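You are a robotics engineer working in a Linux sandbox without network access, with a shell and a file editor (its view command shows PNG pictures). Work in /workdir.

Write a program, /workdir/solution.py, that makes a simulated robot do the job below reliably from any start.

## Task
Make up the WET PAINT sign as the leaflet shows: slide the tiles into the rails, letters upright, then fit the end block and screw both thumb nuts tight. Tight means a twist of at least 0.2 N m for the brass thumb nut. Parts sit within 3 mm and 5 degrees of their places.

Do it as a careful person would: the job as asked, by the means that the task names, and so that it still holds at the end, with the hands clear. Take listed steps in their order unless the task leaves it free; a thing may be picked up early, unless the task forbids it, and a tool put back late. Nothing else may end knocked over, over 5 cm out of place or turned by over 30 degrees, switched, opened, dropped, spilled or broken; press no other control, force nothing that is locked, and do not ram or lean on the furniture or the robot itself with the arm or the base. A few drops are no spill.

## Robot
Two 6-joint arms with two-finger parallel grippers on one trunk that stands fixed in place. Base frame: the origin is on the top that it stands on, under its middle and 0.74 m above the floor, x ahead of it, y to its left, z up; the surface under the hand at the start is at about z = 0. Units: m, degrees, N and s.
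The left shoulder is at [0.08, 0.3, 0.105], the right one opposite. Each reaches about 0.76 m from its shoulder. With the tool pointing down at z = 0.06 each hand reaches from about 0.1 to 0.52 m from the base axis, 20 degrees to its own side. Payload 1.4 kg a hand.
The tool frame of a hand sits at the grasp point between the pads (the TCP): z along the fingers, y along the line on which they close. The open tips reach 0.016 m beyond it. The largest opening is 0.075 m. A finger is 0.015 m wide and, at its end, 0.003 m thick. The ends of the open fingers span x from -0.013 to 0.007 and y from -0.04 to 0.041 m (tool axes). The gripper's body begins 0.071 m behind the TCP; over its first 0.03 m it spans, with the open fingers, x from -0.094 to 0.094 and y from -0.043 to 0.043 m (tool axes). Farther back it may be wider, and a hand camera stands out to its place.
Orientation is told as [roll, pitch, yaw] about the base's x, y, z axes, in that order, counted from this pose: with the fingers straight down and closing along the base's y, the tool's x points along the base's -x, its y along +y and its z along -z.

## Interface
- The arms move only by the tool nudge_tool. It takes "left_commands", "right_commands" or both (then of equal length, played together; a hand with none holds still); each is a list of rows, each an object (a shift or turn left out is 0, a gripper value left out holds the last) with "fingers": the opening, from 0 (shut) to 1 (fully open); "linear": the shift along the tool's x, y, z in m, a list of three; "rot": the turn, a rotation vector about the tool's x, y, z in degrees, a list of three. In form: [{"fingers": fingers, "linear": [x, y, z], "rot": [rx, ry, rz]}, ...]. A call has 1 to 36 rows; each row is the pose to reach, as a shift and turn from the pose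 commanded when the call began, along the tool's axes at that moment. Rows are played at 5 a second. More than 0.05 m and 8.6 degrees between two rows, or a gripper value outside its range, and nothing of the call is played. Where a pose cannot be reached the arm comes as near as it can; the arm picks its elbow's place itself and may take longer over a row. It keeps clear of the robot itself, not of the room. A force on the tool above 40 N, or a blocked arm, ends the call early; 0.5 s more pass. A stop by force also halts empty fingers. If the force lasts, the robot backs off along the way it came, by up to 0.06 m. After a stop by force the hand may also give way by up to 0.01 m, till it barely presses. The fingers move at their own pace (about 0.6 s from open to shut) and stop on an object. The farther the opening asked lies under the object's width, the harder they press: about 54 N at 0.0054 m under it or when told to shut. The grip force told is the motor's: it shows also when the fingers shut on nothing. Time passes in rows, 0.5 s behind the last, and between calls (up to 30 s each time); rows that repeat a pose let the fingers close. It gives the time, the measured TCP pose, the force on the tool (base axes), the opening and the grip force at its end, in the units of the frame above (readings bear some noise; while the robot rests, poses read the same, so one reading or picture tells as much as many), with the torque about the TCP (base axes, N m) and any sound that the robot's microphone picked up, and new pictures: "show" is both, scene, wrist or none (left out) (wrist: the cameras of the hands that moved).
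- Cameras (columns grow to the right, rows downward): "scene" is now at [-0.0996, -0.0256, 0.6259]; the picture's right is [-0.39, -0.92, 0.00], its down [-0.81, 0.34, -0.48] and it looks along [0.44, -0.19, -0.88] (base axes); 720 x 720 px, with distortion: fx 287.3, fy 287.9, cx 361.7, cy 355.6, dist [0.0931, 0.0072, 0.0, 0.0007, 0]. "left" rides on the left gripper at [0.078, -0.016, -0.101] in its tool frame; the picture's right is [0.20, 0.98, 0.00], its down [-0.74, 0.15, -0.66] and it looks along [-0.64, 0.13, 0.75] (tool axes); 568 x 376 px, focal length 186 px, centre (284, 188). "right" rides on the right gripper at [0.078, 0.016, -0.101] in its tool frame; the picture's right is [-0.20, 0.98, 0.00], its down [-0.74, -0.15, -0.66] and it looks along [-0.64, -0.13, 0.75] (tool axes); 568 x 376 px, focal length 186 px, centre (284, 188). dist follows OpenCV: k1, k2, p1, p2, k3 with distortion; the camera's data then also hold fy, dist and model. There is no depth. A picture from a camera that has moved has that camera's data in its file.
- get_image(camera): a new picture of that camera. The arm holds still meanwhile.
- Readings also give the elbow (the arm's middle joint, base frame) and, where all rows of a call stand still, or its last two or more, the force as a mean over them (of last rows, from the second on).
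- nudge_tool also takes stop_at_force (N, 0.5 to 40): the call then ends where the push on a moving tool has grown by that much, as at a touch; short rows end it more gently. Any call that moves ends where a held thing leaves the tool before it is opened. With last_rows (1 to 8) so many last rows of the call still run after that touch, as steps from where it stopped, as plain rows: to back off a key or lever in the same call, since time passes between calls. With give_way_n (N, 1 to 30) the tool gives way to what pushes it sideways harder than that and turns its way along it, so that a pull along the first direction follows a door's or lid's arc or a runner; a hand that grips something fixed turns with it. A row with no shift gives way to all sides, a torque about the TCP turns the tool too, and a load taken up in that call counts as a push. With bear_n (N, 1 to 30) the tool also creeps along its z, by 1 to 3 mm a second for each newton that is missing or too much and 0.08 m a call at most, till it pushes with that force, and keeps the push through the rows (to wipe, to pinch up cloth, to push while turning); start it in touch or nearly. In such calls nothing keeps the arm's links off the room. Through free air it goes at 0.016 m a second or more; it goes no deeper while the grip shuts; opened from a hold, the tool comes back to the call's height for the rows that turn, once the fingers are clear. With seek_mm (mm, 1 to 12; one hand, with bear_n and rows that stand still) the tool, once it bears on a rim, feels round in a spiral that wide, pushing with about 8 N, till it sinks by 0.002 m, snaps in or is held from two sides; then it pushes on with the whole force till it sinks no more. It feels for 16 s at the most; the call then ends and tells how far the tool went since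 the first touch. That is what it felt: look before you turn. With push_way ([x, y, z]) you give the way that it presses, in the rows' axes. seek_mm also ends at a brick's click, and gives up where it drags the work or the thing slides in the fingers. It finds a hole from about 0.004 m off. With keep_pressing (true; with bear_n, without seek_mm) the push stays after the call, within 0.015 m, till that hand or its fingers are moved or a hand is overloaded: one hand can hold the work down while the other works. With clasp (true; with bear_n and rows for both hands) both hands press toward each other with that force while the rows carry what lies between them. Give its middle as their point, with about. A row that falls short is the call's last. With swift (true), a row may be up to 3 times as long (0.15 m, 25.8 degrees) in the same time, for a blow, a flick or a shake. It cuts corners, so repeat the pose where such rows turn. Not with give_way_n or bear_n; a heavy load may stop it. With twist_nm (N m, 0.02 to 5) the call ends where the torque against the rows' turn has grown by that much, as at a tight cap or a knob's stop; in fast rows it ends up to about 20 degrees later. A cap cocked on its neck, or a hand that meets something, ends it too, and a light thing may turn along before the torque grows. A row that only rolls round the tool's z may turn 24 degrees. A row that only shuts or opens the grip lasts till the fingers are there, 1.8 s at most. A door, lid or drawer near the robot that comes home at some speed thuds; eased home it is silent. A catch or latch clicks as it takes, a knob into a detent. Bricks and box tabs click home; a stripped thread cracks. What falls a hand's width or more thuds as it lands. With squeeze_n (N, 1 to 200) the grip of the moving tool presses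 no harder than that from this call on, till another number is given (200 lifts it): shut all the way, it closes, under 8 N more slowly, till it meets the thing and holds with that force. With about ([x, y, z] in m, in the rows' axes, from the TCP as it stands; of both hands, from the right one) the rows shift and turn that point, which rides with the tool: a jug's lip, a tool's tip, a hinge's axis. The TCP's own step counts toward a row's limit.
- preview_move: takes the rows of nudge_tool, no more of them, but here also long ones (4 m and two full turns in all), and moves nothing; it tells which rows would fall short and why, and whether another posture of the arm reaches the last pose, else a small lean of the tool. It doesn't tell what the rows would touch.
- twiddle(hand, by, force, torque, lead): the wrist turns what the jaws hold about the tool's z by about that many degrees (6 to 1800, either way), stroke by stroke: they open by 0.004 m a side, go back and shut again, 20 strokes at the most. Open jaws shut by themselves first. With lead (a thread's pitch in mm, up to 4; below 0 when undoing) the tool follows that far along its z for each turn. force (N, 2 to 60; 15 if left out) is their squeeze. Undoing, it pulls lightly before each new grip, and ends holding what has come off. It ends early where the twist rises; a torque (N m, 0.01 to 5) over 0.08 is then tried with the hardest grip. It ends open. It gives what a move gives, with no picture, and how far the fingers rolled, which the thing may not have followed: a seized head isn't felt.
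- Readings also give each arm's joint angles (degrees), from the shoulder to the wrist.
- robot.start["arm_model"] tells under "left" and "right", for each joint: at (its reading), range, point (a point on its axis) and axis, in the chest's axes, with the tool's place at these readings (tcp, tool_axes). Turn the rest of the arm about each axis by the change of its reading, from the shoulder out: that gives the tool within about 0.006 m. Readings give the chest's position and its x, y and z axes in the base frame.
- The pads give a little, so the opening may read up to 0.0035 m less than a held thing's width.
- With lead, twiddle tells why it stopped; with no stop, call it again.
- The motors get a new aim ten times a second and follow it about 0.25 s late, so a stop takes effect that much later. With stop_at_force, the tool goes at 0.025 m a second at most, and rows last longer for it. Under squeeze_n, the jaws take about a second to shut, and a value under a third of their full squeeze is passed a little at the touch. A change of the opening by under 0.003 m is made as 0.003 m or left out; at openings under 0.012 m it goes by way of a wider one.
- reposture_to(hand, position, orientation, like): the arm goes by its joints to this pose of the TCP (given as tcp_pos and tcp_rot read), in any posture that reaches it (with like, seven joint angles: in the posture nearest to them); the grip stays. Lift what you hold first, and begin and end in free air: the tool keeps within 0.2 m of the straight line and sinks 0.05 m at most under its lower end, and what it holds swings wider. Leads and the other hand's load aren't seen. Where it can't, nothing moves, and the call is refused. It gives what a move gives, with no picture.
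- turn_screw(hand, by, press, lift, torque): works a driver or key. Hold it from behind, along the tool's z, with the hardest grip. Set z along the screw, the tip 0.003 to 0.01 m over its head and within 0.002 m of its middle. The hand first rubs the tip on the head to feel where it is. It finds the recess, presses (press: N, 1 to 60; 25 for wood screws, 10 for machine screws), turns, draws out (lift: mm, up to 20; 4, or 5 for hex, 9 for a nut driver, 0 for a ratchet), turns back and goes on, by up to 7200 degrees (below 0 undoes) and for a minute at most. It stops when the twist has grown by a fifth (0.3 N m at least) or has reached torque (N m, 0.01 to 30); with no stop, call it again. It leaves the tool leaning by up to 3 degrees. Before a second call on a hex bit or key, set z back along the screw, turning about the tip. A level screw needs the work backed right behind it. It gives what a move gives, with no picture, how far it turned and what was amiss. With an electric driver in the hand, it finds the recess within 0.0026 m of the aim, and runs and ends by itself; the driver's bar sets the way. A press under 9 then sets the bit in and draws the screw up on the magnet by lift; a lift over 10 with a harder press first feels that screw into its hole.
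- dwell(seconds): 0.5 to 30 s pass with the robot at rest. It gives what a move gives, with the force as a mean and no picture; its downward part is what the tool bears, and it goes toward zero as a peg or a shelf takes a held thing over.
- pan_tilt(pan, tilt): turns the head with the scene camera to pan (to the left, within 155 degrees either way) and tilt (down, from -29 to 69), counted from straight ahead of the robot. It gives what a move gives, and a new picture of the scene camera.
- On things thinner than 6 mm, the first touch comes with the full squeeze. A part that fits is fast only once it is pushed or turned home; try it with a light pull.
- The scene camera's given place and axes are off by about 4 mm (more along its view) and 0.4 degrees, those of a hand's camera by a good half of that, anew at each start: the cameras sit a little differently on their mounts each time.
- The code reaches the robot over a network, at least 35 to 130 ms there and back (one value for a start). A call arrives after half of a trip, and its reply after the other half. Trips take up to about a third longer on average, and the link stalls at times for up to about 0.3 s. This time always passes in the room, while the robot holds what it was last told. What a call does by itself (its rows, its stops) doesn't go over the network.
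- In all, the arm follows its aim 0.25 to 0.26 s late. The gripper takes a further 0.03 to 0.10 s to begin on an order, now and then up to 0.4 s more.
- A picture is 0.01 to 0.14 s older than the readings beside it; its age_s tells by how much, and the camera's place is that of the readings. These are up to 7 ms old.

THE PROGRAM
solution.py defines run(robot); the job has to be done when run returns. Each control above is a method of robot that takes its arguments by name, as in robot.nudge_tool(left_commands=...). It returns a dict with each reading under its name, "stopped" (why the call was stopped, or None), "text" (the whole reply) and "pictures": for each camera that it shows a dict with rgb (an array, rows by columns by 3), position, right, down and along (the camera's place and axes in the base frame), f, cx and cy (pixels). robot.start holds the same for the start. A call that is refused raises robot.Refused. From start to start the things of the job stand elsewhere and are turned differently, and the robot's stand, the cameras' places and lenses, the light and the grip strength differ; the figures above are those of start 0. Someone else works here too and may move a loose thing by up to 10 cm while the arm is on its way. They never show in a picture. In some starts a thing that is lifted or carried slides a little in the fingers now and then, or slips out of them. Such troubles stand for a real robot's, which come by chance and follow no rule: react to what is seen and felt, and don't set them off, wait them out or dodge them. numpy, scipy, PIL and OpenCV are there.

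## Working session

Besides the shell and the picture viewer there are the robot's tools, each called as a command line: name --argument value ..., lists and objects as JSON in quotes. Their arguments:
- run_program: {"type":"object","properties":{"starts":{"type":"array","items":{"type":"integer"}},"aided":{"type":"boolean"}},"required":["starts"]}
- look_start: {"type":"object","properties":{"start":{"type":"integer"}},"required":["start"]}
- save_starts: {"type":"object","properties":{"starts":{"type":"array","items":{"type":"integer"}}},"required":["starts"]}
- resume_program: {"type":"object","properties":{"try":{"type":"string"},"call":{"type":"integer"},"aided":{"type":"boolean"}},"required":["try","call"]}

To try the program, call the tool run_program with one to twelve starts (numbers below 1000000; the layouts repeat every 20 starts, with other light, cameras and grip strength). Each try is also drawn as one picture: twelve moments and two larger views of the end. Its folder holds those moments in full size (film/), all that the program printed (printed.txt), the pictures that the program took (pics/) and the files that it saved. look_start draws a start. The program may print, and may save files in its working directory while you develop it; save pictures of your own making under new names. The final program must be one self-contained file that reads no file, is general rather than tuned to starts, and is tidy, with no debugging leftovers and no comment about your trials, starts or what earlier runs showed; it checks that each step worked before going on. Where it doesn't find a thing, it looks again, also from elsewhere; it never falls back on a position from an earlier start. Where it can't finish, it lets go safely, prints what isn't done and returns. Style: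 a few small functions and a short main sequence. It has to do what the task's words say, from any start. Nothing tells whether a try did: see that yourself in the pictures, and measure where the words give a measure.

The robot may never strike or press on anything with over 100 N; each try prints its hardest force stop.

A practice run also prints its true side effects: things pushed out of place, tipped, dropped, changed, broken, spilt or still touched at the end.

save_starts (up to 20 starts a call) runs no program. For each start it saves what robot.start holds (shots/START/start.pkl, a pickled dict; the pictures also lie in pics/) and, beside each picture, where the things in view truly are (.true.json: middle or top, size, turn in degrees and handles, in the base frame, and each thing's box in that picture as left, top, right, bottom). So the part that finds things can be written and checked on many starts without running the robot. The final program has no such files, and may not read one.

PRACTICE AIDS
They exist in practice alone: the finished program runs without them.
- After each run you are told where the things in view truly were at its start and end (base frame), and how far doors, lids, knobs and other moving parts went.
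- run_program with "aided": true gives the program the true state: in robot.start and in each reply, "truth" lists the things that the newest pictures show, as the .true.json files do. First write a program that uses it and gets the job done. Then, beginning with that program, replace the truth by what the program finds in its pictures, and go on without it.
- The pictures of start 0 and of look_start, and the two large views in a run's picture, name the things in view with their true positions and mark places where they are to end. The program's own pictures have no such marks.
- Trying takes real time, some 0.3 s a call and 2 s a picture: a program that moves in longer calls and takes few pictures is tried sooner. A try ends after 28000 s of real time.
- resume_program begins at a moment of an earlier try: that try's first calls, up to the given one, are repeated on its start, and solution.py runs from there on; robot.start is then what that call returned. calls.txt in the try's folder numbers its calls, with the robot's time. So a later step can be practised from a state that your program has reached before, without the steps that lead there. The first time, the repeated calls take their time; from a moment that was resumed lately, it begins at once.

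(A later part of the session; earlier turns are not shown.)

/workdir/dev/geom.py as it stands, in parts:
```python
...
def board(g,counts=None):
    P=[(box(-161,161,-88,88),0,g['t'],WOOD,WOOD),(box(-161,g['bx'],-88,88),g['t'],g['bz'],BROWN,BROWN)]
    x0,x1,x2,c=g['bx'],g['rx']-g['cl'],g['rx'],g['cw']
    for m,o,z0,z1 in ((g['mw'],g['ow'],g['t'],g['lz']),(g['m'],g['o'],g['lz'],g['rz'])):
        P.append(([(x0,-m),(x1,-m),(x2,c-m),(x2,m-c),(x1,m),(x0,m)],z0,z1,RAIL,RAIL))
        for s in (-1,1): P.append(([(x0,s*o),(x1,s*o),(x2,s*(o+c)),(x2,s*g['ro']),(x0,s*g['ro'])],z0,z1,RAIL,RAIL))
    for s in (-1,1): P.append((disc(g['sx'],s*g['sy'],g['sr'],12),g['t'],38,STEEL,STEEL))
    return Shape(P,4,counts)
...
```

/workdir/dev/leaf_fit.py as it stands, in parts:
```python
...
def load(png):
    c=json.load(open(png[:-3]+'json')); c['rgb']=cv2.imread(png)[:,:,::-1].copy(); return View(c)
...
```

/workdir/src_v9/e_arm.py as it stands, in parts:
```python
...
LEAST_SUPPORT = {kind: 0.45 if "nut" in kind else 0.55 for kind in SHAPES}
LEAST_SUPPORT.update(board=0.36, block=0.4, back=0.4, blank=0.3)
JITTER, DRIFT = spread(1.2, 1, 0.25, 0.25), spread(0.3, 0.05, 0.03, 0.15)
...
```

View /workdir/tmp/v.png

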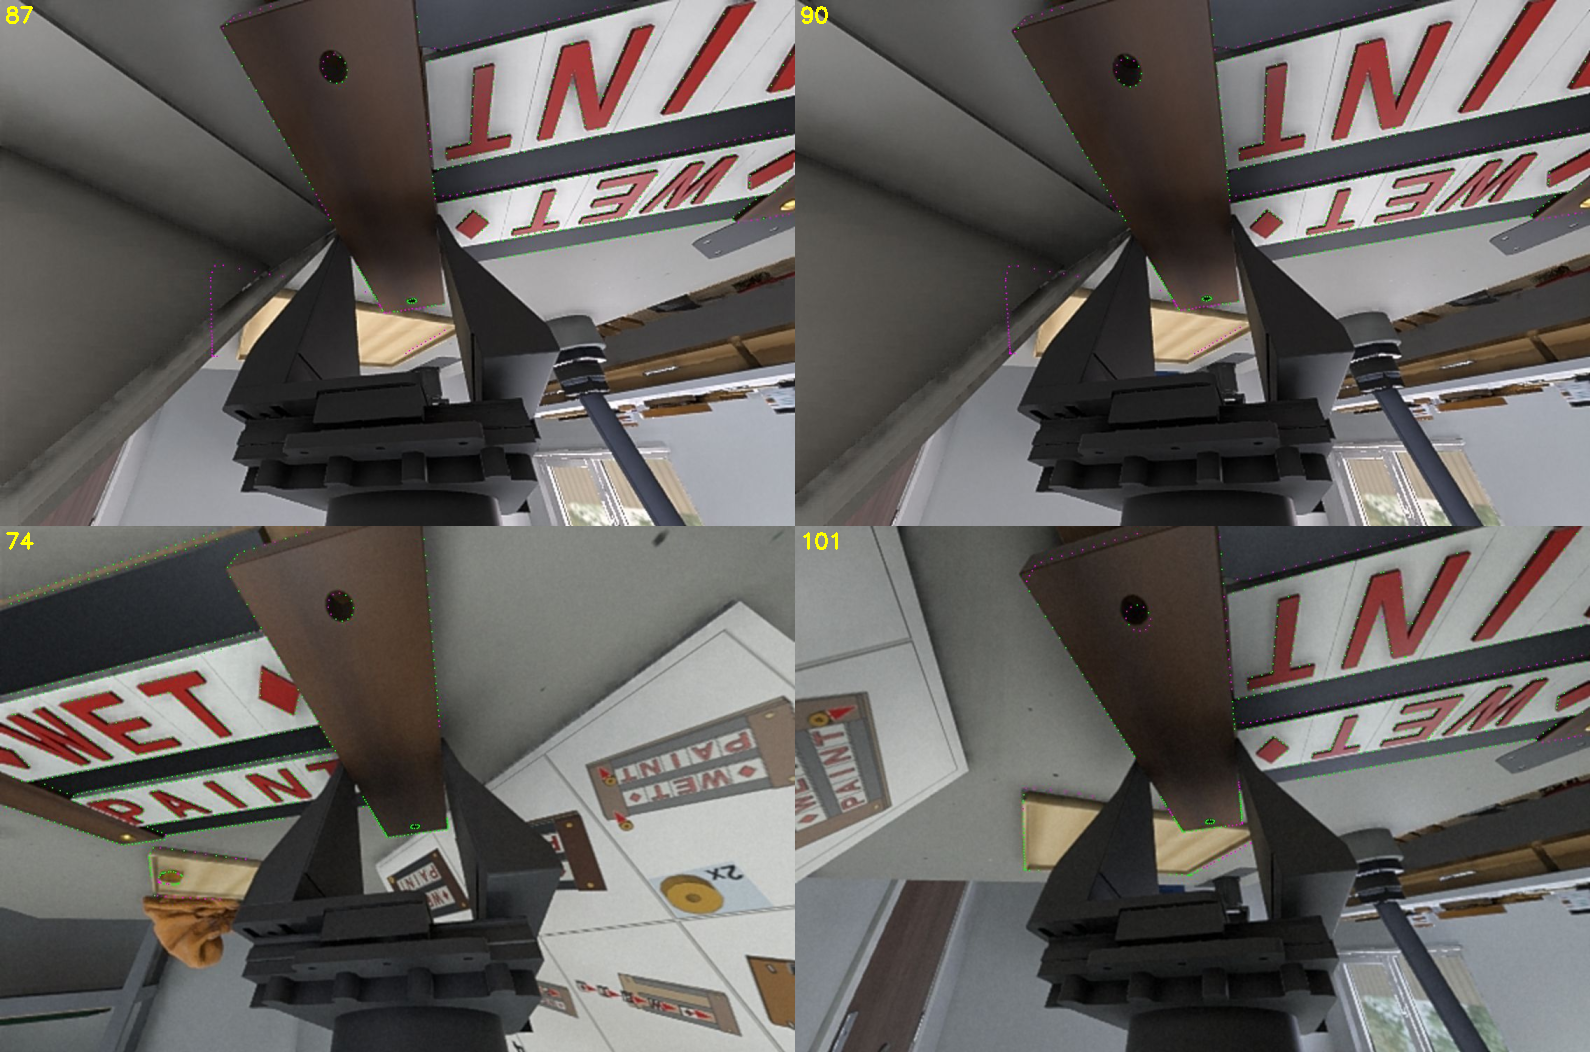

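```bash
cd /workdir && cat > dev/feel.py <<'EOF'
import re,glob,collections,sys
out=collections.defaultdict(list)
for f in sorted(glob.glob('runs/0[4-9]*/out.txt')):
    run=f.split('/')[1]; n=int(run[:3]); s=int(run.split('start')[1])
    if n<int(sys.argv[1]): continue
    step=None; cnt=collections.Counter(); k=0
    for l in open(f):
        if l.startswith('=='):
            k+=1; step=('B' if 'block' in l else 'N%d'%k if 'nut' in l else None)
        if step and re.match(r' L\d+ .*>board.* held ',l): cnt[step]+=1
    if cnt: out[s%20].append('%d/%d:'%(n,s)+','.join('%s%.0f'%(a[0],b/3) for a,b in cnt.items()))
for k in sorted(out): print(k,' '.join(out[k]))
EOF
python3 dev/feel.py 42
```

```text
0 42/300:B1,N1,N1 57/560:B9,N1,N1 60/600:B8,N1,N2
1 42/321:B1,N1,N1 57/561:B1,N0 59/561:N1 61/601:B1,N1,N1
2 44/302:B1,N1,N1 46/502:B1,N6 50/542:B5,N2,N1 61/602:B1,N1,N1
3 42/303:B1 43/303:N1,N1 44/323:B1,N1,N1 44/343:B1,N1,N1 60/603:B1,N1,N1
4 42/304:B1,N1,N1 50/544:B1,N2 52/544:B1 60/604:B1,N1,N1
5 46/505:B3,N1,N1 61/605:B1,N1,N1
6 44/306:B1,N1,N1 57/566:B1,N1,N1 61/606:B1,N1,N1
7 42/307:B1,N1,N1 50/547:B1,N1,N1 56/547:N1 60/607:B1,N1,N1
8 42/308:B1,N1,N1 60/608:B1,N1,N1
9 46/509:B5,N13 53/549:B1 60/609:B2,N1,N1
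10 42/330:B1,N2,N1 61/610:B1,N1,N1
11 42/311:B1,N1,N1 54/551:B1 60/611:B1,N1,N4 61/611:B1,N1,N1
12 61/612:B1,N1,N1
13 50/553:B1 51/553:B1 57/573:B1,N1,N1 61/613:B4,N1,N1
14 44/314:B1,N1,N1 57/574:B1,N1,N1 61/614:B2,N1,N1
15 50/555:B7,N1,N1 57/575:B1,N1,N1 61/615:B1,N1,N1
16 44/316:B5,N2,N1 46/516:B5,N1 60/616:B1,N1,N1
17 44/317:B1,N1,N1 60/617:B1,N1,N1
18 44/318:B1,N1,N1 60/618:B2,N1,N1
19 61/619:B4,N1,N1
```

```bash
cd /workdir && sed -i 's/^LEAST_SUPPORT.update(board=0.36, block=0.4, back=0.4, blank=0.3)/LEAST_SUPPORT.update(board=0.36, block=0.4, back=0.4, blank=0.3, I=0.42)/' src/e_arm.py && grep -n "LEAST_SUPPORT" src/[a-g]_*.py && ./mk.sh && awk 'length>120' solution.py | wc -l && grep -n "print(\|open(\|pickle\|truth\|aided" solution.py; python3 -m pyflakes solution.py 2>&1 | head; cp solution.py tmp/final_v9.py
```

```text
src/e_arm.py:330:LEAST_SUPPORT = {kind: 0.45 if "nut" in kind else 0.55 for kind in SHAPES}
src/e_arm.py:331:LEAST_SUPPORT.update(board=0.36, block=0.4, back=0.4, blank=0.3, I=0.42)
src/e_arm.py:338:    return any(view.support([thing] + more, things) > LEAST_SUPPORT[thing.kind] for more in ([], riders))
src/g_steps.py:86:            if view.support([part], scenery + [part]) > LEAST_SUPPORT[part.kind]:
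1646 solution.py
0
1382:                print(f"{name}: {mishap}")
1640:        print("The sign is made up.")
1642:        print(f"Not done: {step} and what follows it.")
python3.13: No module named pyflakes
```

run_program --starts '[700,701,702,703,704,705,706,707,708,709]'

```text
start 700: the program ran to its end; ended at 1503 s after 822 calls; force stops 0; side effects: none; picture: runs/062_start700/film.png
truly, at the start (base frame, m): railed sign board middle [0.305, -0.224, 0.019], turned 41.0 degrees; diamond tile middle [0.434, 0.081, 0.011], turned -88.0 degrees; letter w tile middle [0.465, -0.526, 0.011], turned -97.0 degrees; letter e tile middle [0.345, 0.169, 0.011], turned -88.0 degrees; letter t tile middle [0.262, 0.076, 0.011], turned -88.0 degrees; diamond tile middle [0.371, -0.59, 0.011], turned -97.0 degrees; letter p tile middle [0.259, 0.166, 0.011], turned -88.0 degrees; letter a tile middle [0.457, -0.6, 0.011], turned -97.0 degrees; letter i tile middle [0.431, 0.171, 0.011], turned -88.0 degrees; letter n tile middle [0.348, 0.079, 0.011], turned -88.0 degrees; letter t tile middle [0.38, -0.516, 0.011], turned -97.0 degrees; end block middle [0.392, -0.67, 0.01], turned -97.0 degrees; brass thumb nut middle [0.106, -0.461, 0.007], turned -152.0 degrees; brass thumb nut middle [0.257, -0.564, 0.011], turned -47.0 degrees; tile tray middle [0.346, 0.124, 0.007], turned -88.0 degrees; end block tray middle [0.371, -0.593, 0.007], turned -97.0 degrees
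truly, at the end (base frame, m): railed sign board middle [0.304, -0.224, 0.019], turned 41.0 degrees; diamond tile middle [0.213, -0.254, 0.021], turned 41.0 degrees; letter w tile middle [0.246, -0.225, 0.021], turned 41.0 degrees; letter e tile middle [0.28, -0.197, 0.021], turned 41.0 degrees; letter t tile middle [0.313, -0.168, 0.021], turned 41.0 degrees; diamond tile middle [0.347, -0.14, 0.021], turned 41.0 degrees; letter p tile middle [0.26, -0.309, 0.021], turned 41.0 degrees; letter a tile middle [0.294, -0.281, 0.021], turned 41.0 degrees; letter i tile middle [0.327, -0.252, 0.021], turned 41.0 degrees; letter n tile middle [0.36, -0.223, 0.021], turned 41.0 degrees; letter t tile middle [0.394, -0.195, 0.021], turned 41.0 degrees; end block middle [0.408, -0.134, 0.02], turned -139.0 degrees; brass thumb nut middle [0.456, -0.191, 0.033], turned 37.0 degrees; brass thumb nut middle [0.36, -0.079, 0.033], turned -67.0 degrees; end block tray middle [0.371, -0.593, 0.007], turned -97.0 degrees; orange t-shirt middle [0.297, -0.84, 0.035], its own corners (two of the hem, then the upper outer ends) [[0.216, -0.835, 0.002], [0.292, -0.817, 0.001], [0.313, -0.938, 0.001], [0.236, -0.767, 0.003]], the middle of its top edge [0.389, -0.893, 0.002], 17% lying open
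tile 1 of PAINT: a part slipped out of the right hand
The sign is made up.

start 701: the program ran to its end; ended at 1544 s after 821 calls; force stops 0; side effects: none; picture: runs/062_start701/film.png
truly, at the start (base frame, m): railed sign board middle [0.308, -0.21, 0.019], turned 116.0 degrees; diamond tile middle [0.452, 0.074, 0.011], turned -91.0 degrees; letter w tile middle [0.451, -0.458, 0.011], turned -90.0 degrees; letter e tile middle [0.368, 0.166, 0.011], turned -91.0 degrees; letter t tile middle [0.28, 0.077, 0.011], turned -91.0 degrees; diamond tile middle [0.365, -0.534, 0.011], turned -90.0 degrees; letter p tile middle [0.282, 0.167, 0.011], turned -91.0 degrees; letter a tile middle [0.451, -0.533, 0.011], turned -90.0 degrees; letter i tile middle [0.454, 0.164, 0.011], turned -91.0 degrees; letter n tile middle [0.366, 0.076, 0.011], turned -91.0 degrees; letter t tile middle [0.365, -0.459, 0.011], turned -90.0 degrees; end block middle [0.395, -0.611, 0.01], turned -90.0 degrees; brass thumb nut middle [0.299, -0.514, 0.011], turned -6.0 degrees; brass thumb nut middle [0.123, -0.431, 0.007], turned 46.0 degrees; end block tray middle [0.365, -0.537, 0.007], turned -90.0 degrees; tile tray middle [0.367, 0.121, 0.007], turned -91.0 degrees
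truly, at the end (base frame, m): railed sign board middle [0.309, -0.209, 0.019], turned 116.0 degrees; diamond tile middle [0.315, -0.305, 0.021], turned 116.0 degrees; letter w tile middle [0.296, -0.265, 0.021], turned 116.0 degrees; letter e tile middle [0.277, -0.226, 0.021], turned 116.0 degrees; letter t tile middle [0.257, -0.186, 0.021], turned 116.0 degrees; diamond tile middle [0.239, -0.146, 0.021], turned 116.0 degrees; letter p tile middle [0.38, -0.274, 0.021], turned 116.0 degrees; letter a tile middle [0.36, -0.234, 0.021], turned 116.0 degrees; letter i tile middle [0.341, -0.194, 0.021], turned 116.0 degrees; letter n tile middle [0.322, -0.155, 0.021], turned 116.0 degrees; letter t tile middle [0.303, -0.115, 0.021], turned 116.0 degrees; end block middle [0.249, -0.086, 0.02], turned -64.0 degrees; brass thumb nut middle [0.182, -0.119, 0.033], turned -70.0 degrees; brass thumb nut middle [0.316, -0.054, 0.033], turned -52.0 degrees; end block tray middle [0.365, -0.537, 0.007], turned -90.0 degrees; orange t-shirt middle [0.297, -0.84, 0.035], its own corners (two of the hem, then the upper outer ends) [[0.216, -0.835, 0.002], [0.292, -0.817, 0.001], [0.313, -0.938, 0.001], [0.236, -0.767, 0.003]], the middle of its top edge [0.389, -0.893, 0.002], 17% lying open
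The sign is made up.

start 702: the program ran to its end; ended at 1592 s after 1058 calls; force stops 0; side effects: none; picture: runs/062_start702/film.png
truly, at the start (base frame, m): railed sign board middle [0.362, -0.144, 0.019], turned -104.0 degrees; diamond tile middle [0.45, 0.154, 0.011], turned -95.0 degrees; letter w tile middle [0.396, -0.449, 0.011], turned -76.0 degrees; letter e tile middle [0.371, 0.251, 0.011], turned -95.0 degrees; letter t tile middle [0.278, 0.169, 0.011], turned -95.0 degrees; diamond tile middle [0.331, -0.543, 0.011], turned -76.0 degrees; letter p tile middle [0.286, 0.258, 0.011], turned -95.0 degrees; letter a tile middle [0.414, -0.521, 0.011], turned -76.0 degrees; letter i tile middle [0.457, 0.244, 0.011], turned -95.0 degrees; letter n tile middle [0.364, 0.162, 0.011], turned -95.0 degrees; letter t tile middle [0.312, -0.47, 0.011], turned -76.0 degrees; end block middle [0.379, -0.61, 0.01], turned -76.0 degrees; brass thumb nut middle [0.27, -0.362, 0.007], turned -42.0 degrees; brass thumb nut middle [0.144, -0.313, 0.007], turned -163.0 degrees; tile tray middle [0.368, 0.206, 0.007], turned -95.0 degrees; end block tray middle [0.332, -0.546, 0.007], turned -76.0 degrees
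truly, at the end (base frame, m): railed sign board middle [0.361, -0.144, 0.019], turned -104.0 degrees; diamond tile middle [0.375, -0.238, 0.021], turned -104.0 degrees; letter w tile middle [0.408, -0.11, 0.021], turned -104.0 degrees; letter e tile middle [0.397, -0.152, 0.021], turned -104.0 degrees; letter t tile middle [0.305, -0.22, 0.021], turned -104.0 degrees; diamond tile middle [0.418, -0.067, 0.021], turned -104.0 degrees; letter p tile middle [0.349, -0.049, 0.021], turned -104.0 degrees; letter a tile middle [0.338, -0.092, 0.021], turned -104.0 degrees; letter i tile middle [0.327, -0.135, 0.021], turned -104.0 degrees; letter n tile middle [0.316, -0.177, 0.021], turned -104.0 degrees; letter t tile middle [0.386, -0.195, 0.021], turned -104.0 degrees; end block middle [0.328, -0.277, 0.02], turned -104.0 degrees; brass thumb nut middle [0.4, -0.295, 0.033], turned 3.0 degrees; brass thumb nut middle [0.256, -0.259, 0.033], turned -35.0 degrees; end block tray middle [0.332, -0.546, 0.007], turned -76.0 degrees; orange t-shirt middle [0.297, -0.79, 0.035], its own corners (two of the hem, then the upper outer ends) [[0.216, -0.785, 0.002], [0.292, -0.767, 0.001], [0.313, -0.888, 0.001], [0.236, -0.717, 0.003]], the middle of its top edge [0.389, -0.843, 0.002], 17% lying open
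The sign is made up.

start 703: the program ran to its end; ended at 1513 s after 1022 calls; force stops 0; side effects: none; picture: runs/062_start703/film.png
truly, at the start (base frame, m): railed sign board middle [0.3, 0.074, 0.019], turned -148.0 degrees; diamond tile middle [0.424, 0.416, 0.011], turned -88.0 degrees; letter w tile middle [0.46, -0.195, 0.011], turned -81.0 degrees; letter e tile middle [0.335, 0.503, 0.011], turned -88.0 degrees; letter t tile middle [0.252, 0.411, 0.011], turned -88.0 degrees; diamond tile middle [0.387, -0.282, 0.011], turned -81.0 degrees; letter p tile middle [0.249, 0.501, 0.011], turned -88.0 degrees; letter a tile middle [0.472, -0.269, 0.011], turned -81.0 degrees; letter i tile middle [0.421, 0.506, 0.011], turned -88.0 degrees; letter n tile middle [0.338, 0.413, 0.011], turned -88.0 degrees; letter t tile middle [0.375, -0.208, 0.011], turned -81.0 degrees; end block middle [0.428, -0.354, 0.01], turned -81.0 degrees; brass thumb nut middle [0.253, -0.116, 0.007], turned 81.0 degrees; brass thumb nut middle [0.069, -0.171, 0.007], turned -136.0 degrees; end block tray middle [0.387, -0.285, 0.007], turned -81.0 degrees; tile tray middle [0.336, 0.458, 0.007], turned -88.0 degrees
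truly, at the end (base frame, m): railed sign board middle [0.298, 0.076, 0.019], turned -149.0 degrees; diamond tile middle [0.242, 0.001, 0.021], turned -149.0 degrees; letter w tile middle [0.355, 0.069, 0.021], turned -149.0 degrees; letter e tile middle [0.318, 0.046, 0.021], turned -149.0 degrees; letter t tile middle [0.205, 0.062, 0.021], turned -149.0 degrees; diamond tile middle [0.393, 0.091, 0.021], turned -149.0 degrees; letter p tile middle [0.356, 0.153, 0.021], turned -149.0 degrees; letter a tile middle [0.319, 0.13, 0.021], turned -149.0 degrees; letter i tile middle [0.281, 0.108, 0.021], turned -149.0 degrees; letter n tile middle [0.243, 0.085, 0.021], turned -149.0 degrees; letter t tile middle [0.28, 0.023, 0.021], turned -149.0 degrees; end block middle [0.181, 0.006, 0.02], turned 31.0 degrees; brass thumb nut middle [0.219, -0.057, 0.033], turned 81.0 degrees; brass thumb nut middle [0.143, 0.07, 0.033], turned 73.0 degrees; orange t-shirt middle [0.297, -0.54, 0.035], its own corners (two of the hem, then the upper outer ends) [[0.216, -0.535, 0.002], [0.292, -0.517, 0.001], [0.313, -0.638, 0.001], [0.236, -0.467, 0.003]], the middle of its top edge [0.389, -0.593, 0.002], 17% lying open; tile tray middle [0.336, 0.458, 0.007], turned -88.0 degrees
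The sign is made up.

start 704: the program ran to its end; ended at 1938 s after 1134 calls; force stops 0; side effects: none; picture: runs/062_start704/film.png
truly, at the start (base frame, m): railed sign board middle [0.393, -0.105, 0.019], turned 87.0 degrees; diamond tile middle [0.418, 0.169, 0.011], turned -85.0 degrees; letter w tile middle [0.438, -0.38, 0.011], turned -89.0 degrees; letter e tile middle [0.325, 0.252, 0.011], turned -85.0 degrees; letter t tile middle [0.247, 0.155, 0.011], turned -85.0 degrees; diamond tile middle [0.354, -0.457, 0.011], turned -89.0 degrees; letter p tile middle [0.239, 0.244, 0.011], turned -85.0 degrees; letter a tile middle [0.44, -0.455, 0.011], turned -89.0 degrees; letter i tile middle [0.411, 0.259, 0.011], turned -85.0 degrees; letter n tile middle [0.333, 0.162, 0.011], turned -85.0 degrees; letter t tile middle [0.352, -0.382, 0.011], turned -89.0 degrees; end block middle [0.386, -0.533, 0.01], turned -89.0 degrees; brass thumb nut middle [0.247, -0.275, 0.007], turned -129.0 degrees; tile tray middle [0.329, 0.207, 0.007], turned -85.0 degrees; end block tray middle [0.354, -0.46, 0.007], turned -89.0 degrees; wet paint sign leaflet middle [0.623, -0.082, 0.133], turned -90.0 degrees
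truly, at the end (base frame, m): railed sign board middle [0.395, -0.106, 0.019], turned 86.0 degrees; diamond tile middle [0.353, -0.192, 0.021], turned 86.0 degrees; letter w tile middle [0.356, -0.148, 0.021], turned 86.0 degrees; letter e tile middle [0.358, -0.104, 0.021], turned 86.0 degrees; letter t tile middle [0.361, -0.06, 0.021], turned 86.0 degrees; diamond tile middle [0.365, -0.017, 0.021], turned 86.0 degrees; letter p tile middle [0.424, -0.197, 0.021], turned 86.0 degrees; letter a tile middle [0.428, -0.153, 0.021], turned 86.0 degrees; letter i tile middle [0.431, -0.109, 0.021], turned 86.0 degrees; letter n tile middle [0.434, -0.066, 0.021], turned 86.0 degrees; letter t tile middle [0.436, -0.022, 0.021], turned 86.0 degrees; end block middle [0.404, 0.03, 0.02], turned -94.0 degrees; brass thumb nut middle [0.331, 0.035, 0.033], turned -177.0 degrees; brass thumb nut middle [0.478, 0.024, 0.033], turned 177.0 degrees; orange t-shirt middle [0.297, -0.74, 0.035], its own corners (two of the hem, then the upper outer ends) [[0.216, -0.735, 0.002], [0.292, -0.717, 0.001], [0.313, -0.838, 0.001], [0.236, -0.667, 0.003]], the middle of its top edge [0.389, -0.793, 0.002], 17% lying open; end block tray middle [0.354, -0.46, 0.007], turned -89.0 degrees
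tile 5 of PAINT: the T is not where it was
The sign is made up.

start 705: the program ran to its end; ended at 1467 s after 849 calls; force stops 0; side effects: none; picture: runs/062_start705/film.png
truly, at the start (base frame, m): railed sign board middle [0.32, -0.156, 0.019], turned -94.0 degrees; diamond tile middle [0.423, 0.16, 0.011], turned -88.0 degrees; letter w tile middle [0.469, -0.461, 0.011], turned -87.0 degrees; letter e tile middle [0.334, 0.247, 0.011], turned -88.0 degrees; letter t tile middle [0.251, 0.153, 0.011], turned -88.0 degrees; diamond tile middle [0.387, -0.54, 0.011], turned -87.0 degrees; letter p tile middle [0.248, 0.243, 0.011], turned -88.0 degrees; letter a tile middle [0.473, -0.535, 0.011], turned -87.0 degrees; letter i tile middle [0.419, 0.25, 0.011], turned -88.0 degrees; letter n tile middle [0.337, 0.157, 0.011], turned -88.0 degrees; letter t tile middle [0.383, -0.465, 0.011], turned -87.0 degrees; end block middle [0.42, -0.615, 0.01], turned -87.0 degrees; brass thumb nut middle [0.302, -0.492, 0.011], turned 51.0 degrees; brass thumb nut middle [0.307, -0.357, 0.007], turned -93.0 degrees; tile tray middle [0.335, 0.202, 0.007], turned -88.0 degrees; end block tray middle [0.387, -0.543, 0.007], turned -87.0 degrees
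truly, at the end (base frame, m): railed sign board middle [0.322, -0.157, 0.019], turned -93.0 degrees; diamond tile middle [0.353, -0.246, 0.021], turned -93.0 degrees; letter w tile middle [0.36, -0.114, 0.021], turned -93.0 degrees; letter e tile middle [0.358, -0.158, 0.021], turned -93.0 degrees; letter t tile middle [0.281, -0.242, 0.021], turned -93.0 degrees; diamond tile middle [0.363, -0.07, 0.021], turned -93.0 degrees; letter p tile middle [0.291, -0.066, 0.021], turned -93.0 degrees; letter a tile middle [0.289, -0.11, 0.021], turned -93.0 degrees; letter i tile middle [0.286, -0.154, 0.021], turned -93.0 degrees; letter n tile middle [0.283, -0.198, 0.021], turned -93.0 degrees; letter t tile middle [0.355, -0.202, 0.021], turned -93.0 degrees; end block middle [0.314, -0.294, 0.02], turned -93.0 degrees; brass thumb nut middle [0.24, -0.289, 0.033], turned 96.0 degrees; brass thumb nut middle [0.388, -0.297, 0.033], turned -44.0 degrees; orange t-shirt middle [0.297, -0.79, 0.035], its own corners (two of the hem, then the upper outer ends) [[0.216, -0.785, 0.002], [0.292, -0.767, 0.001], [0.313, -0.888, 0.001], [0.236, -0.717, 0.003]], the middle of its top edge [0.389, -0.843, 0.002], 17% lying open; end block tray middle [0.387, -0.543, 0.007], turned -87.0 degrees
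The sign is made up.

start 706: the program ran to its end; ended at 1481 s after 838 calls; force stops 0; side effects: none; picture: runs/062_start706/film.png
truly, at the start (base frame, m): railed sign board middle [0.333, -0.097, 0.019], turned -81.0 degrees; diamond tile middle [0.449, 0.19, 0.011], turned -100.0 degrees; letter w tile middle [0.484, -0.4, 0.011], turned -89.0 degrees; letter e tile middle [0.38, 0.294, 0.011], turned -100.0 degrees; letter t tile middle [0.28, 0.221, 0.011], turned -100.0 degrees; diamond tile middle [0.399, -0.477, 0.011], turned -89.0 degrees; letter p tile middle [0.296, 0.309, 0.011], turned -100.0 degrees; letter a tile middle [0.485, -0.475, 0.011], turned -89.0 degrees; letter i tile middle [0.465, 0.279, 0.011], turned -100.0 degrees; letter n tile middle [0.364, 0.205, 0.011], turned -100.0 degrees; letter t tile middle [0.398, -0.402, 0.011], turned -89.0 degrees; end block middle [0.431, -0.553, 0.01], turned -89.0 degrees; brass thumb nut middle [0.233, -0.313, 0.007], turned 47.0 degrees; brass thumb nut middle [0.286, -0.418, 0.011], turned 158.0 degrees; tile tray middle [0.372, 0.25, 0.007], turned -100.0 degrees; end block tray middle [0.399, -0.48, 0.007], turned -89.0 degrees
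truly, at the end (base frame, m): railed sign board middle [0.333, -0.097, 0.019], turned -81.0 degrees; diamond tile middle [0.383, -0.177, 0.021], turned -81.0 degrees; letter w tile middle [0.362, -0.047, 0.021], turned -81.0 degrees; letter e tile middle [0.369, -0.09, 0.021], turned -81.0 degrees; letter t tile middle [0.311, -0.188, 0.021], turned -81.0 degrees; diamond tile middle [0.355, -0.003, 0.021], turned -81.0 degrees; letter p tile middle [0.284, -0.014, 0.021], turned -81.0 degrees; letter a tile middle [0.291, -0.058, 0.021], turned -81.0 degrees; letter i tile middle [0.298, -0.101, 0.021], turned -81.0 degrees; letter n tile middle [0.304, -0.145, 0.021], turned -81.0 degrees; letter t tile middle [0.376, -0.134, 0.021], turned -81.0 degrees; end block middle [0.354, -0.232, 0.02], turned -81.0 degrees; brass thumb nut middle [0.428, -0.22, 0.033], turned 113.0 degrees; brass thumb nut middle [0.281, -0.243, 0.033], turned -131.0 degrees; orange t-shirt middle [0.297, -0.74, 0.035], its own corners (two of the hem, then the upper outer ends) [[0.216, -0.735, 0.002], [0.292, -0.717, 0.001], [0.313, -0.838, 0.001], [0.236, -0.667, 0.003]], the middle of its top edge [0.389, -0.793, 0.002], 17% lying open; end block tray middle [0.399, -0.48, 0.007], turned -89.0 degrees
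The sign is made up.

start 707: the program ran to its end; ended at 1632 s after 957 calls; force stops 0; side effects: none; picture: runs/062_start707/film.png
truly, at the start (base frame, m): railed sign board middle [0.253, -0.006, 0.019], turned -161.0 degrees; diamond tile middle [0.35, 0.264, 0.011], turned -94.0 degrees; letter w tile middle [0.378, -0.375, 0.011], turned -95.0 degrees; letter e tile middle [0.27, 0.359, 0.011], turned -94.0 degrees; letter t tile middle [0.179, 0.275, 0.011], turned -94.0 degrees; diamond tile middle [0.286, -0.442, 0.011], turned -95.0 degrees; letter p tile middle [0.184, 0.365, 0.011], turned -94.0 degrees; letter a tile middle [0.371, -0.449, 0.011], turned -95.0 degrees; letter i tile middle [0.356, 0.354, 0.011], turned -94.0 degrees; letter n tile middle [0.264, 0.27, 0.011], turned -94.0 degrees; letter t tile middle [0.293, -0.367, 0.011], turned -95.0 degrees; end block middle [0.309, -0.521, 0.01], turned -95.0 degrees; brass thumb nut middle [0.206, -0.232, 0.007], turned -95.0 degrees; tile tray middle [0.267, 0.314, 0.007], turned -94.0 degrees; wet paint sign leaflet middle [0.554, -0.183, 0.133], turned -91.0 degrees; end block tray middle [0.286, -0.445, 0.007], turned -95.0 degrees
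truly, at the end (base frame, m): railed sign board middle [0.254, -0.008, 0.019], turned -161.0 degrees; diamond tile middle [0.349, -0.013, 0.021], turned -161.0 degrees; letter w tile middle [0.307, -0.027, 0.021], turned -161.0 degrees; letter e tile middle [0.266, -0.042, 0.021], turned -161.0 degrees; letter t tile middle [0.224, -0.056, 0.021], turned -161.0 degrees; diamond tile middle [0.183, -0.071, 0.021], turned -161.0 degrees; letter p tile middle [0.326, 0.055, 0.021], turned -161.0 degrees; letter a tile middle [0.284, 0.041, 0.021], turned -161.0 degrees; letter i tile middle [0.242, 0.026, 0.021], turned -161.0 degrees; letter n tile middle [0.201, 0.012, 0.021], turned -161.0 degrees; letter t tile middle [0.159, -0.003, 0.021], turned -161.0 degrees; end block middle [0.124, -0.053, 0.02], turned 19.0 degrees; brass thumb nut middle [0.1, 0.017, 0.033], turned 17.0 degrees; brass thumb nut middle [0.149, -0.123, 0.033], turned -103.0 degrees; orange t-shirt middle [0.247, -0.69, 0.035], its own corners (two of the hem, then the upper outer ends) [[0.166, -0.685, 0.002], [0.242, -0.667, 0.001], [0.263, -0.788, 0.001], [0.186, -0.617, 0.003]], the middle of its top edge [0.339, -0.743, 0.002], 17% lying open; end block tray middle [0.286, -0.445, 0.007], turned -95.0 degrees
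The sign is made up.

start 708: the program ran to its end; ended at 1679 s after 938 calls; force stops 0; side effects: none; picture: runs/062_start708/film.png
truly, at the start (base frame, m): railed sign board middle [0.262, -0.098, 0.019], turned 174.0 degrees; diamond tile middle [0.426, 0.102, 0.011], turned -93.0 degrees; letter w tile middle [0.401, -0.38, 0.011], turned -86.0 degrees; letter e tile middle [0.344, 0.196, 0.011], turned -93.0 degrees; letter t tile middle [0.254, 0.11, 0.011], turned -93.0 degrees; diamond tile middle [0.32, -0.461, 0.011], turned -86.0 degrees; letter p tile middle [0.258, 0.2, 0.011], turned -93.0 degrees; letter a tile middle [0.406, -0.455, 0.011], turned -86.0 degrees; letter i tile middle [0.43, 0.192, 0.011], turned -93.0 degrees; letter n tile middle [0.34, 0.106, 0.011], turned -93.0 degrees; letter t tile middle [0.315, -0.386, 0.011], turned -86.0 degrees; end block middle [0.355, -0.536, 0.01], turned -86.0 degrees; brass thumb nut middle [0.211, -0.399, 0.011], turned 118.0 degrees; brass thumb nut middle [0.23, -0.47, 0.011], turned 94.0 degrees; end block tray middle [0.32, -0.464, 0.007], turned -86.0 degrees; tile tray middle [0.342, 0.151, 0.007], turned -93.0 degrees
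truly, at the end (base frame, m): railed sign board middle [0.261, -0.096, 0.019], turned 174.0 degrees; diamond tile middle [0.346, -0.141, 0.021], turned 174.0 degrees; letter w tile middle [0.302, -0.137, 0.021], turned 174.0 degrees; letter e tile middle [0.258, -0.133, 0.021], turned 174.0 degrees; letter t tile middle [0.215, -0.128, 0.021], turned 174.0 degrees; diamond tile middle [0.171, -0.123, 0.021], turned 174.0 degrees; letter p tile middle [0.354, -0.07, 0.021], turned 174.0 degrees; letter a tile middle [0.31, -0.066, 0.021], turned 174.0 degrees; letter i tile middle [0.266, -0.061, 0.021], turned 174.0 degrees; letter n tile middle [0.222, -0.056, 0.021], turned 174.0 degrees; letter t tile middle [0.179, -0.051, 0.021], turned 174.0 degrees; end block middle [0.125, -0.082, 0.02], turned -7.0 degrees; brass thumb nut middle [0.118, -0.155, 0.033], turned 82.0 degrees; brass thumb nut middle [0.133, -0.008, 0.033], turned 60.0 degrees; end block tray middle [0.32, -0.464, 0.007], turned -86.0 degrees; orange t-shirt middle [0.297, -0.74, 0.035], its own corners (two of the hem, then the upper outer ends) [[0.216, -0.735, 0.002], [0.292, -0.717, 0.001], [0.313, -0.838, 0.001], [0.236, -0.667, 0.003]], the middle of its top edge [0.389, -0.793, 0.002], 17% lying open
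tile 5 of *WET*: the * cannot be brought to the board
The sign is made up.

start 709: the program ran to its end; ended at 1903 s after 994 calls; force stops 0; side effects: none; picture: runs/062_start709/film.png
truly, at the start (base frame, m): railed sign board middle [0.279, 0.121, 0.019], turned -5.0 degrees; diamond tile middle [0.437, 0.405, 0.011], turned -81.0 degrees; letter w tile middle [0.465, -0.187, 0.011], turned -85.0 degrees; letter e tile middle [0.338, 0.481, 0.011], turned -81.0 degrees; letter t tile middle [0.267, 0.379, 0.011], turned -81.0 degrees; diamond tile middle [0.386, -0.269, 0.011], turned -85.0 degrees; letter p tile middle [0.253, 0.467, 0.011], turned -81.0 degrees; letter a tile middle [0.471, -0.262, 0.011], turned -85.0 degrees; letter i tile middle [0.423, 0.494, 0.011], turned -81.0 degrees; letter n tile middle [0.352, 0.392, 0.011], turned -81.0 degrees; letter t tile middle [0.38, -0.194, 0.011], turned -85.0 degrees; end block middle [0.421, -0.343, 0.01], turned -85.0 degrees; brass thumb nut middle [0.267, -0.191, 0.011], turned -125.0 degrees; brass thumb nut middle [0.12, -0.132, 0.007], turned -35.0 degrees; end block tray middle [0.386, -0.272, 0.007], turned -85.0 degrees; tile tray middle [0.345, 0.436, 0.007], turned -81.0 degrees
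truly, at the end (base frame, m): railed sign board middle [0.281, 0.121, 0.019], turned -5.0 degrees; diamond tile middle [0.195, 0.164, 0.021], turned -5.0 degrees; letter w tile middle [0.239, 0.16, 0.021], turned -5.0 degrees; letter e tile middle [0.283, 0.157, 0.021], turned -5.0 degrees; letter t tile middle [0.364, 0.077, 0.021], turned -5.0 degrees; diamond tile middle [0.371, 0.149, 0.021], turned -5.0 degrees; letter p tile middle [0.189, 0.093, 0.021], turned -5.0 degrees; letter a tile middle [0.233, 0.089, 0.021], turned -5.0 degrees; letter i tile middle [0.277, 0.085, 0.021], turned -5.0 degrees; letter n tile middle [0.321, 0.081, 0.021], turned -5.0 degrees; letter t tile middle [0.327, 0.153, 0.021], turned -5.0 degrees; end block middle [0.417, 0.108, 0.02], turned -5.0 degrees; brass thumb nut middle [0.423, 0.183, 0.033], turned 16.0 degrees; brass thumb nut middle [0.411, 0.035, 0.033], turned -24.0 degrees; orange t-shirt middle [0.297, -0.54, 0.035], its own corners (two of the hem, then the upper outer ends) [[0.216, -0.535, 0.002], [0.292, -0.517, 0.001], [0.313, -0.638, 0.001], [0.236, -0.467, 0.003]], the middle of its top edge [0.389, -0.593, 0.002], 17% lying open; tile tray middle [0.345, 0.436, 0.007], turned -81.0 degrees
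tile 5 of *WET*: the * is not where it was
The sign is made up.
```

```bash
cd /workdir && python3 dev/t_leaf.py 062; ls runs/062_start700/film; python3 -c "
import cv2; im=cv2.imread('runs/062_start700/film.png'); print(im.shape)"; cat runs/062_start700/printed.txt
```

```text
062 700*:1.00(0,0) 701:1.00(0,0) 702:1.00(0,0) 703:1.00(0,0) 704*:1.00(0,0) 705:1.00(0,0) 706:1.00(0,0) 707:1.00(0,0) 708*:1.00(0,0) 709*:1.00(0,0)
00_0s.png
01_42s.png
02_106s.png
03_161s.png
04_234s.png
05_379s.png
06_503s.png
07_779s.png
08_909s.png
09_1070s.png
10_1343s.png
11_1503s.png
(1000, 1280, 3)
tile 1 of PAINT: a part slipped out of the right hand
The sign is made up.
```

View /workdir/runs/062_start700/film.png

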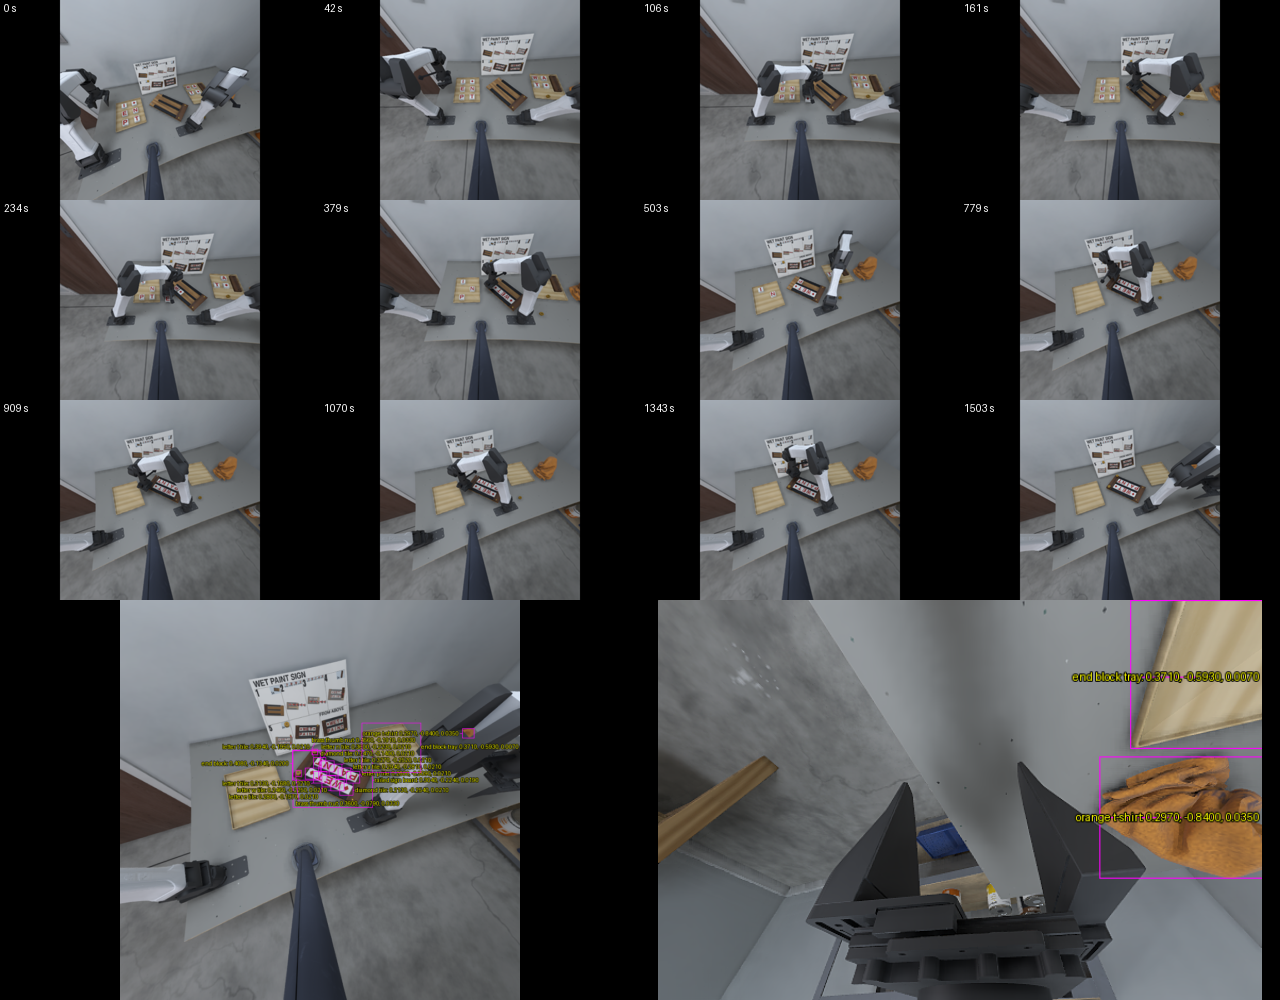

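```bash
cd /workdir && ls shots/0 shots/0/pics; python3 - <<'EOF'
import json,glob
d=json.load(open(glob.glob('shots/0/pics/*scene*.true.json')[0]))
print(type(d), d.keys() if isinstance(d,dict) else len(d))
for t in (d if isinstance(d,list) else sum([v for v in d.values() if isinstance(v,list)],[])):
    if isinstance(t,dict) and any(k in json.dumps(t) for k in ('block','board','nut','diamond')): print(t)
EOF
ls tmp | grep -i leaf; ls pics | head -20
```

```text
shots/0:
pics
start.pkl

shots/0/pics:
000_left.json
000_left.png
000_left.true.json
000_right.json
000_right.png
000_right.true.json
000_scene.json
000_scene.png
000_scene.true.json
<class 'dict'> dict_keys(['time_s', 'things'])
{'name': 'railed sign board', 'centre': [0.305, -0.224, 0.019], 'size': [0.322, 0.176, 0.038], 'yaw': 41.0, 'tilt': 0, 'foot_top_z': [0.0, 0.038], 'box': [302, 272, 444, 371]}
{'name': 'diamond tile', 'centre': [0.434, 0.081, 0.011], 'size': [0.044, 0.058, 0.014], 'yaw': -88.0, 'tilt': 0, 'foot_top_z': [0.004, 0.018], 'box': [233, 307, 257, 331]}
{'name': 'diamond tile', 'centre': [0.371, -0.59, 0.011], 'size': [0.044, 0.058, 0.014], 'yaw': -97.0, 'tilt': 0, 'foot_top_z': [0.004, 0.018], 'box': [466, 250, 489, 269]}
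{'name': 'end block', 'centre': [0.392, -0.67, 0.01], 'size': [0.049, 0.176, 0.012], 'yaw': -97.0, 'tilt': 0, 'foot_top_z': [0.004, 0.016], 'box': [476, 222, 502, 251]}
{'name': 'brass thumb nut', 'centre': [0.106, -0.461, 0.007], 'size': [0.027, 0.027, 0.014], 'yaw': -152.0, 'tilt': 0, 'foot_top_z': [0.0, 0.014], 'box': [494, 342, 502, 352]}
{'name': 'brass thumb nut', 'centre': [0.257, -0.564, 0.011], 'size': [0.027, 0.027, 0.014], 'yaw': -47.0, 'tilt': 0, 'foot_top_z': [0.004, 0.018]}
{'name': 'end block tray', 'centre': [0.371, -0.593, 0.007], 'size': [0.23, 0.28, 0.013], 'yaw': -97.0, 'tilt': 0, 'foot_top_z': [0.0, 0.013], 'box': [423, 218, 504, 307]}
leaf_pose.pkl
leaf_runs.pkl
```

```bash
cd /workdir && cat dev/t_path.py | head -70; python3 - <<'EOF'
import pickle
s=pickle.load(open('shots/0/start.pkl','rb')); print(s['arm_model']['right']['range'])
EOF
```

```text
import sys,pickle,glob,time,json
src=sys.argv[1]
exec(''.join(open(f'/workdir/{src}/'+f).read() for f in ('a_geometry.py','b_parts.py','c_vision.py','d_find.py','e_arm.py','f_plan.py','g_steps.py')))
LEAF=Shape([([box(0,193,-210,210),box(134,136,-210,210)],0,265,FACE,FACE)],8); SHAPES.setdefault('leaflet',LEAF)
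LP=pickle.load(open('tmp/leaf_pose.pkl','rb')); LP[7]=(457,-183,-1); LP[4]=(526,-82,0); LP[11]=(534,-107,0); LP[18]=(532,-146,-1)
runs=pickle.load(open('tmp/leaf_runs.pkl','rb'))
G=lambda xs,ys,zs:np.array(list(itertools.product(xs,ys,zs)))*MM
HANDPTS=np.vstack([G((-85,-44,0),(-45,0,45),(-71,-101)),G((-50,-20),(-65,65),(-65,)),G((94,),(-25,25),(-85,-115)),G((-13,7),(-41,41),(16,))])
LOG=[]; TAG=['']
def play(s,aims,opening=None,**o):
    for T in aims:
        c=clearance(apply(T,HANDPTS),L).min(); w='hand'
        if s.held:
            sz=s.held.shape.size; pts=apply(T@inv(s.grip),G((-1,0,1),(-1,-.5,0,.5,1),(0,2))*500*sz)
            h=clearance(pts,L).min()
            if h<c: c,w=h,'part'
            base=norm(pts[:,:2]-s.base,axis=1).min()
        else: base=1
        LOG.append((round(c*1000),TAG[0],s.hand[0],w,(T[:3,3]*1000).round().astype(int).tolist(),base,float(s.room(T))))
    s.read=s.aim=aims[-1]; s.joints=s.inverse(s.read); s.carry(); return False
Arm.play=play; Arm.resync=lambda s:None; Arm.can=lambda s,p,o,m:True; Arm.fingers=lambda s,o:None; Arm.short_rows=lambda s,p:[]
Hands.look=lambda s,a,w=None:None
def pick(s,arm,part,grip,op):
    arm.travel(arm.leaned(raised(part.pose@grip,35*MM))); arm.line(part.pose@grip); arm.held,arm.grip=part,grip; arm.rise(15*MM)
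Hands.pick=pick
for n in map(int,sys.argv[2:]):
    png=sorted(glob.glob(runs[n]+'/pics/*_scene.png'))[1]; c=json.load(open(png[:-3]+'json')); c['rgb']=cv2.imread(png)[:,:,::-1].copy()
    class R:
        Refused=KeyError; start=pickle.load(open(f'/workdir/shots/{n}/start.pkl','rb'))
        def pan_tilt(**k): return {'pictures':{'scene':c}}
    x,y,yaw=LP[n]; L=[Thing('leaflet',frame((x*MM,y*MM,0),yaw))]; LOG.clear(); t0=time.time()
    m=SignMaker(R); b=m.bench; TAG[0]='cal'; m.calibrate(); out=[]
    def move(p,places,tag):
        TAG[0]=tag; a,g,pl=m.fetch(p,places); a.travel(a.leaned(raised(b.board.pose@pl[0]@g,15*MM)))
        for T in pl: a.line(b.board.pose@T@g)
        a.held=None; a.rise(25*MM); b.loose.remove(p); out.append('%s%s%.0f'%(tag[:2],a.hand[0],tilt_of(g@DOWN)*np.sign((g@DOWN)[0,2]*(g@DOWN)[0,0]+(g@DOWN)[1,2]*(g@DOWN)[1,0] or 1)))
    for w,y in ROWS:
        for l in w: move(m.find(l),on_board((APRON_X,y,DECK+15),(APRON_X,y,DECK),(77,y,DECK))[None],l)
    move(m.find('block'),np.array([on_board(*[(STUD_X,0,z,t) for z in (STUD_TOP,STUD_TOP+5,DECK)]) for t in (0,180)]),'block')
    for y in (STUD_Y,-STUD_Y):
        if m.loose('nut'): move(m.find('nut'),np.array([round_stud(y,STUD_TOP+3,t-STARTING_TURN) for t in range(0,360,30)]),'nut')
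        TAG[0]='strokes'; a,g,arc=m.plan_strokes(y); a.travel(b.board.pose@round_stud(y,NUT_DOWN+18,arc)[0]@g); a.follow(b.board.pose@round_stud(y,NUT_DOWN,arc)@g); a.rise(25*MM); out.append('%s%.0f/%.0f'%(a.hand[0],np.ptp(arc),tilt_of(g@DOWN)))
    for a in m.arms: a.park()
    w=min(LOG); print(n,w[:5],'base %.0f room %.0f rows %d'%(min(l[5] for l in LOG)*1000,min(l[6] for l in LOG),len(LOG)),' '.join(out),'%.0fs'%(time.time()-t0),flush=True)
[[-148.0, 173.0], [-88.0, 118.0], [0.0, 0.0], [2.0, 175.0], [-88.0, 88.0], [2.0, 178.0], [-118.0, 118.0]]
```

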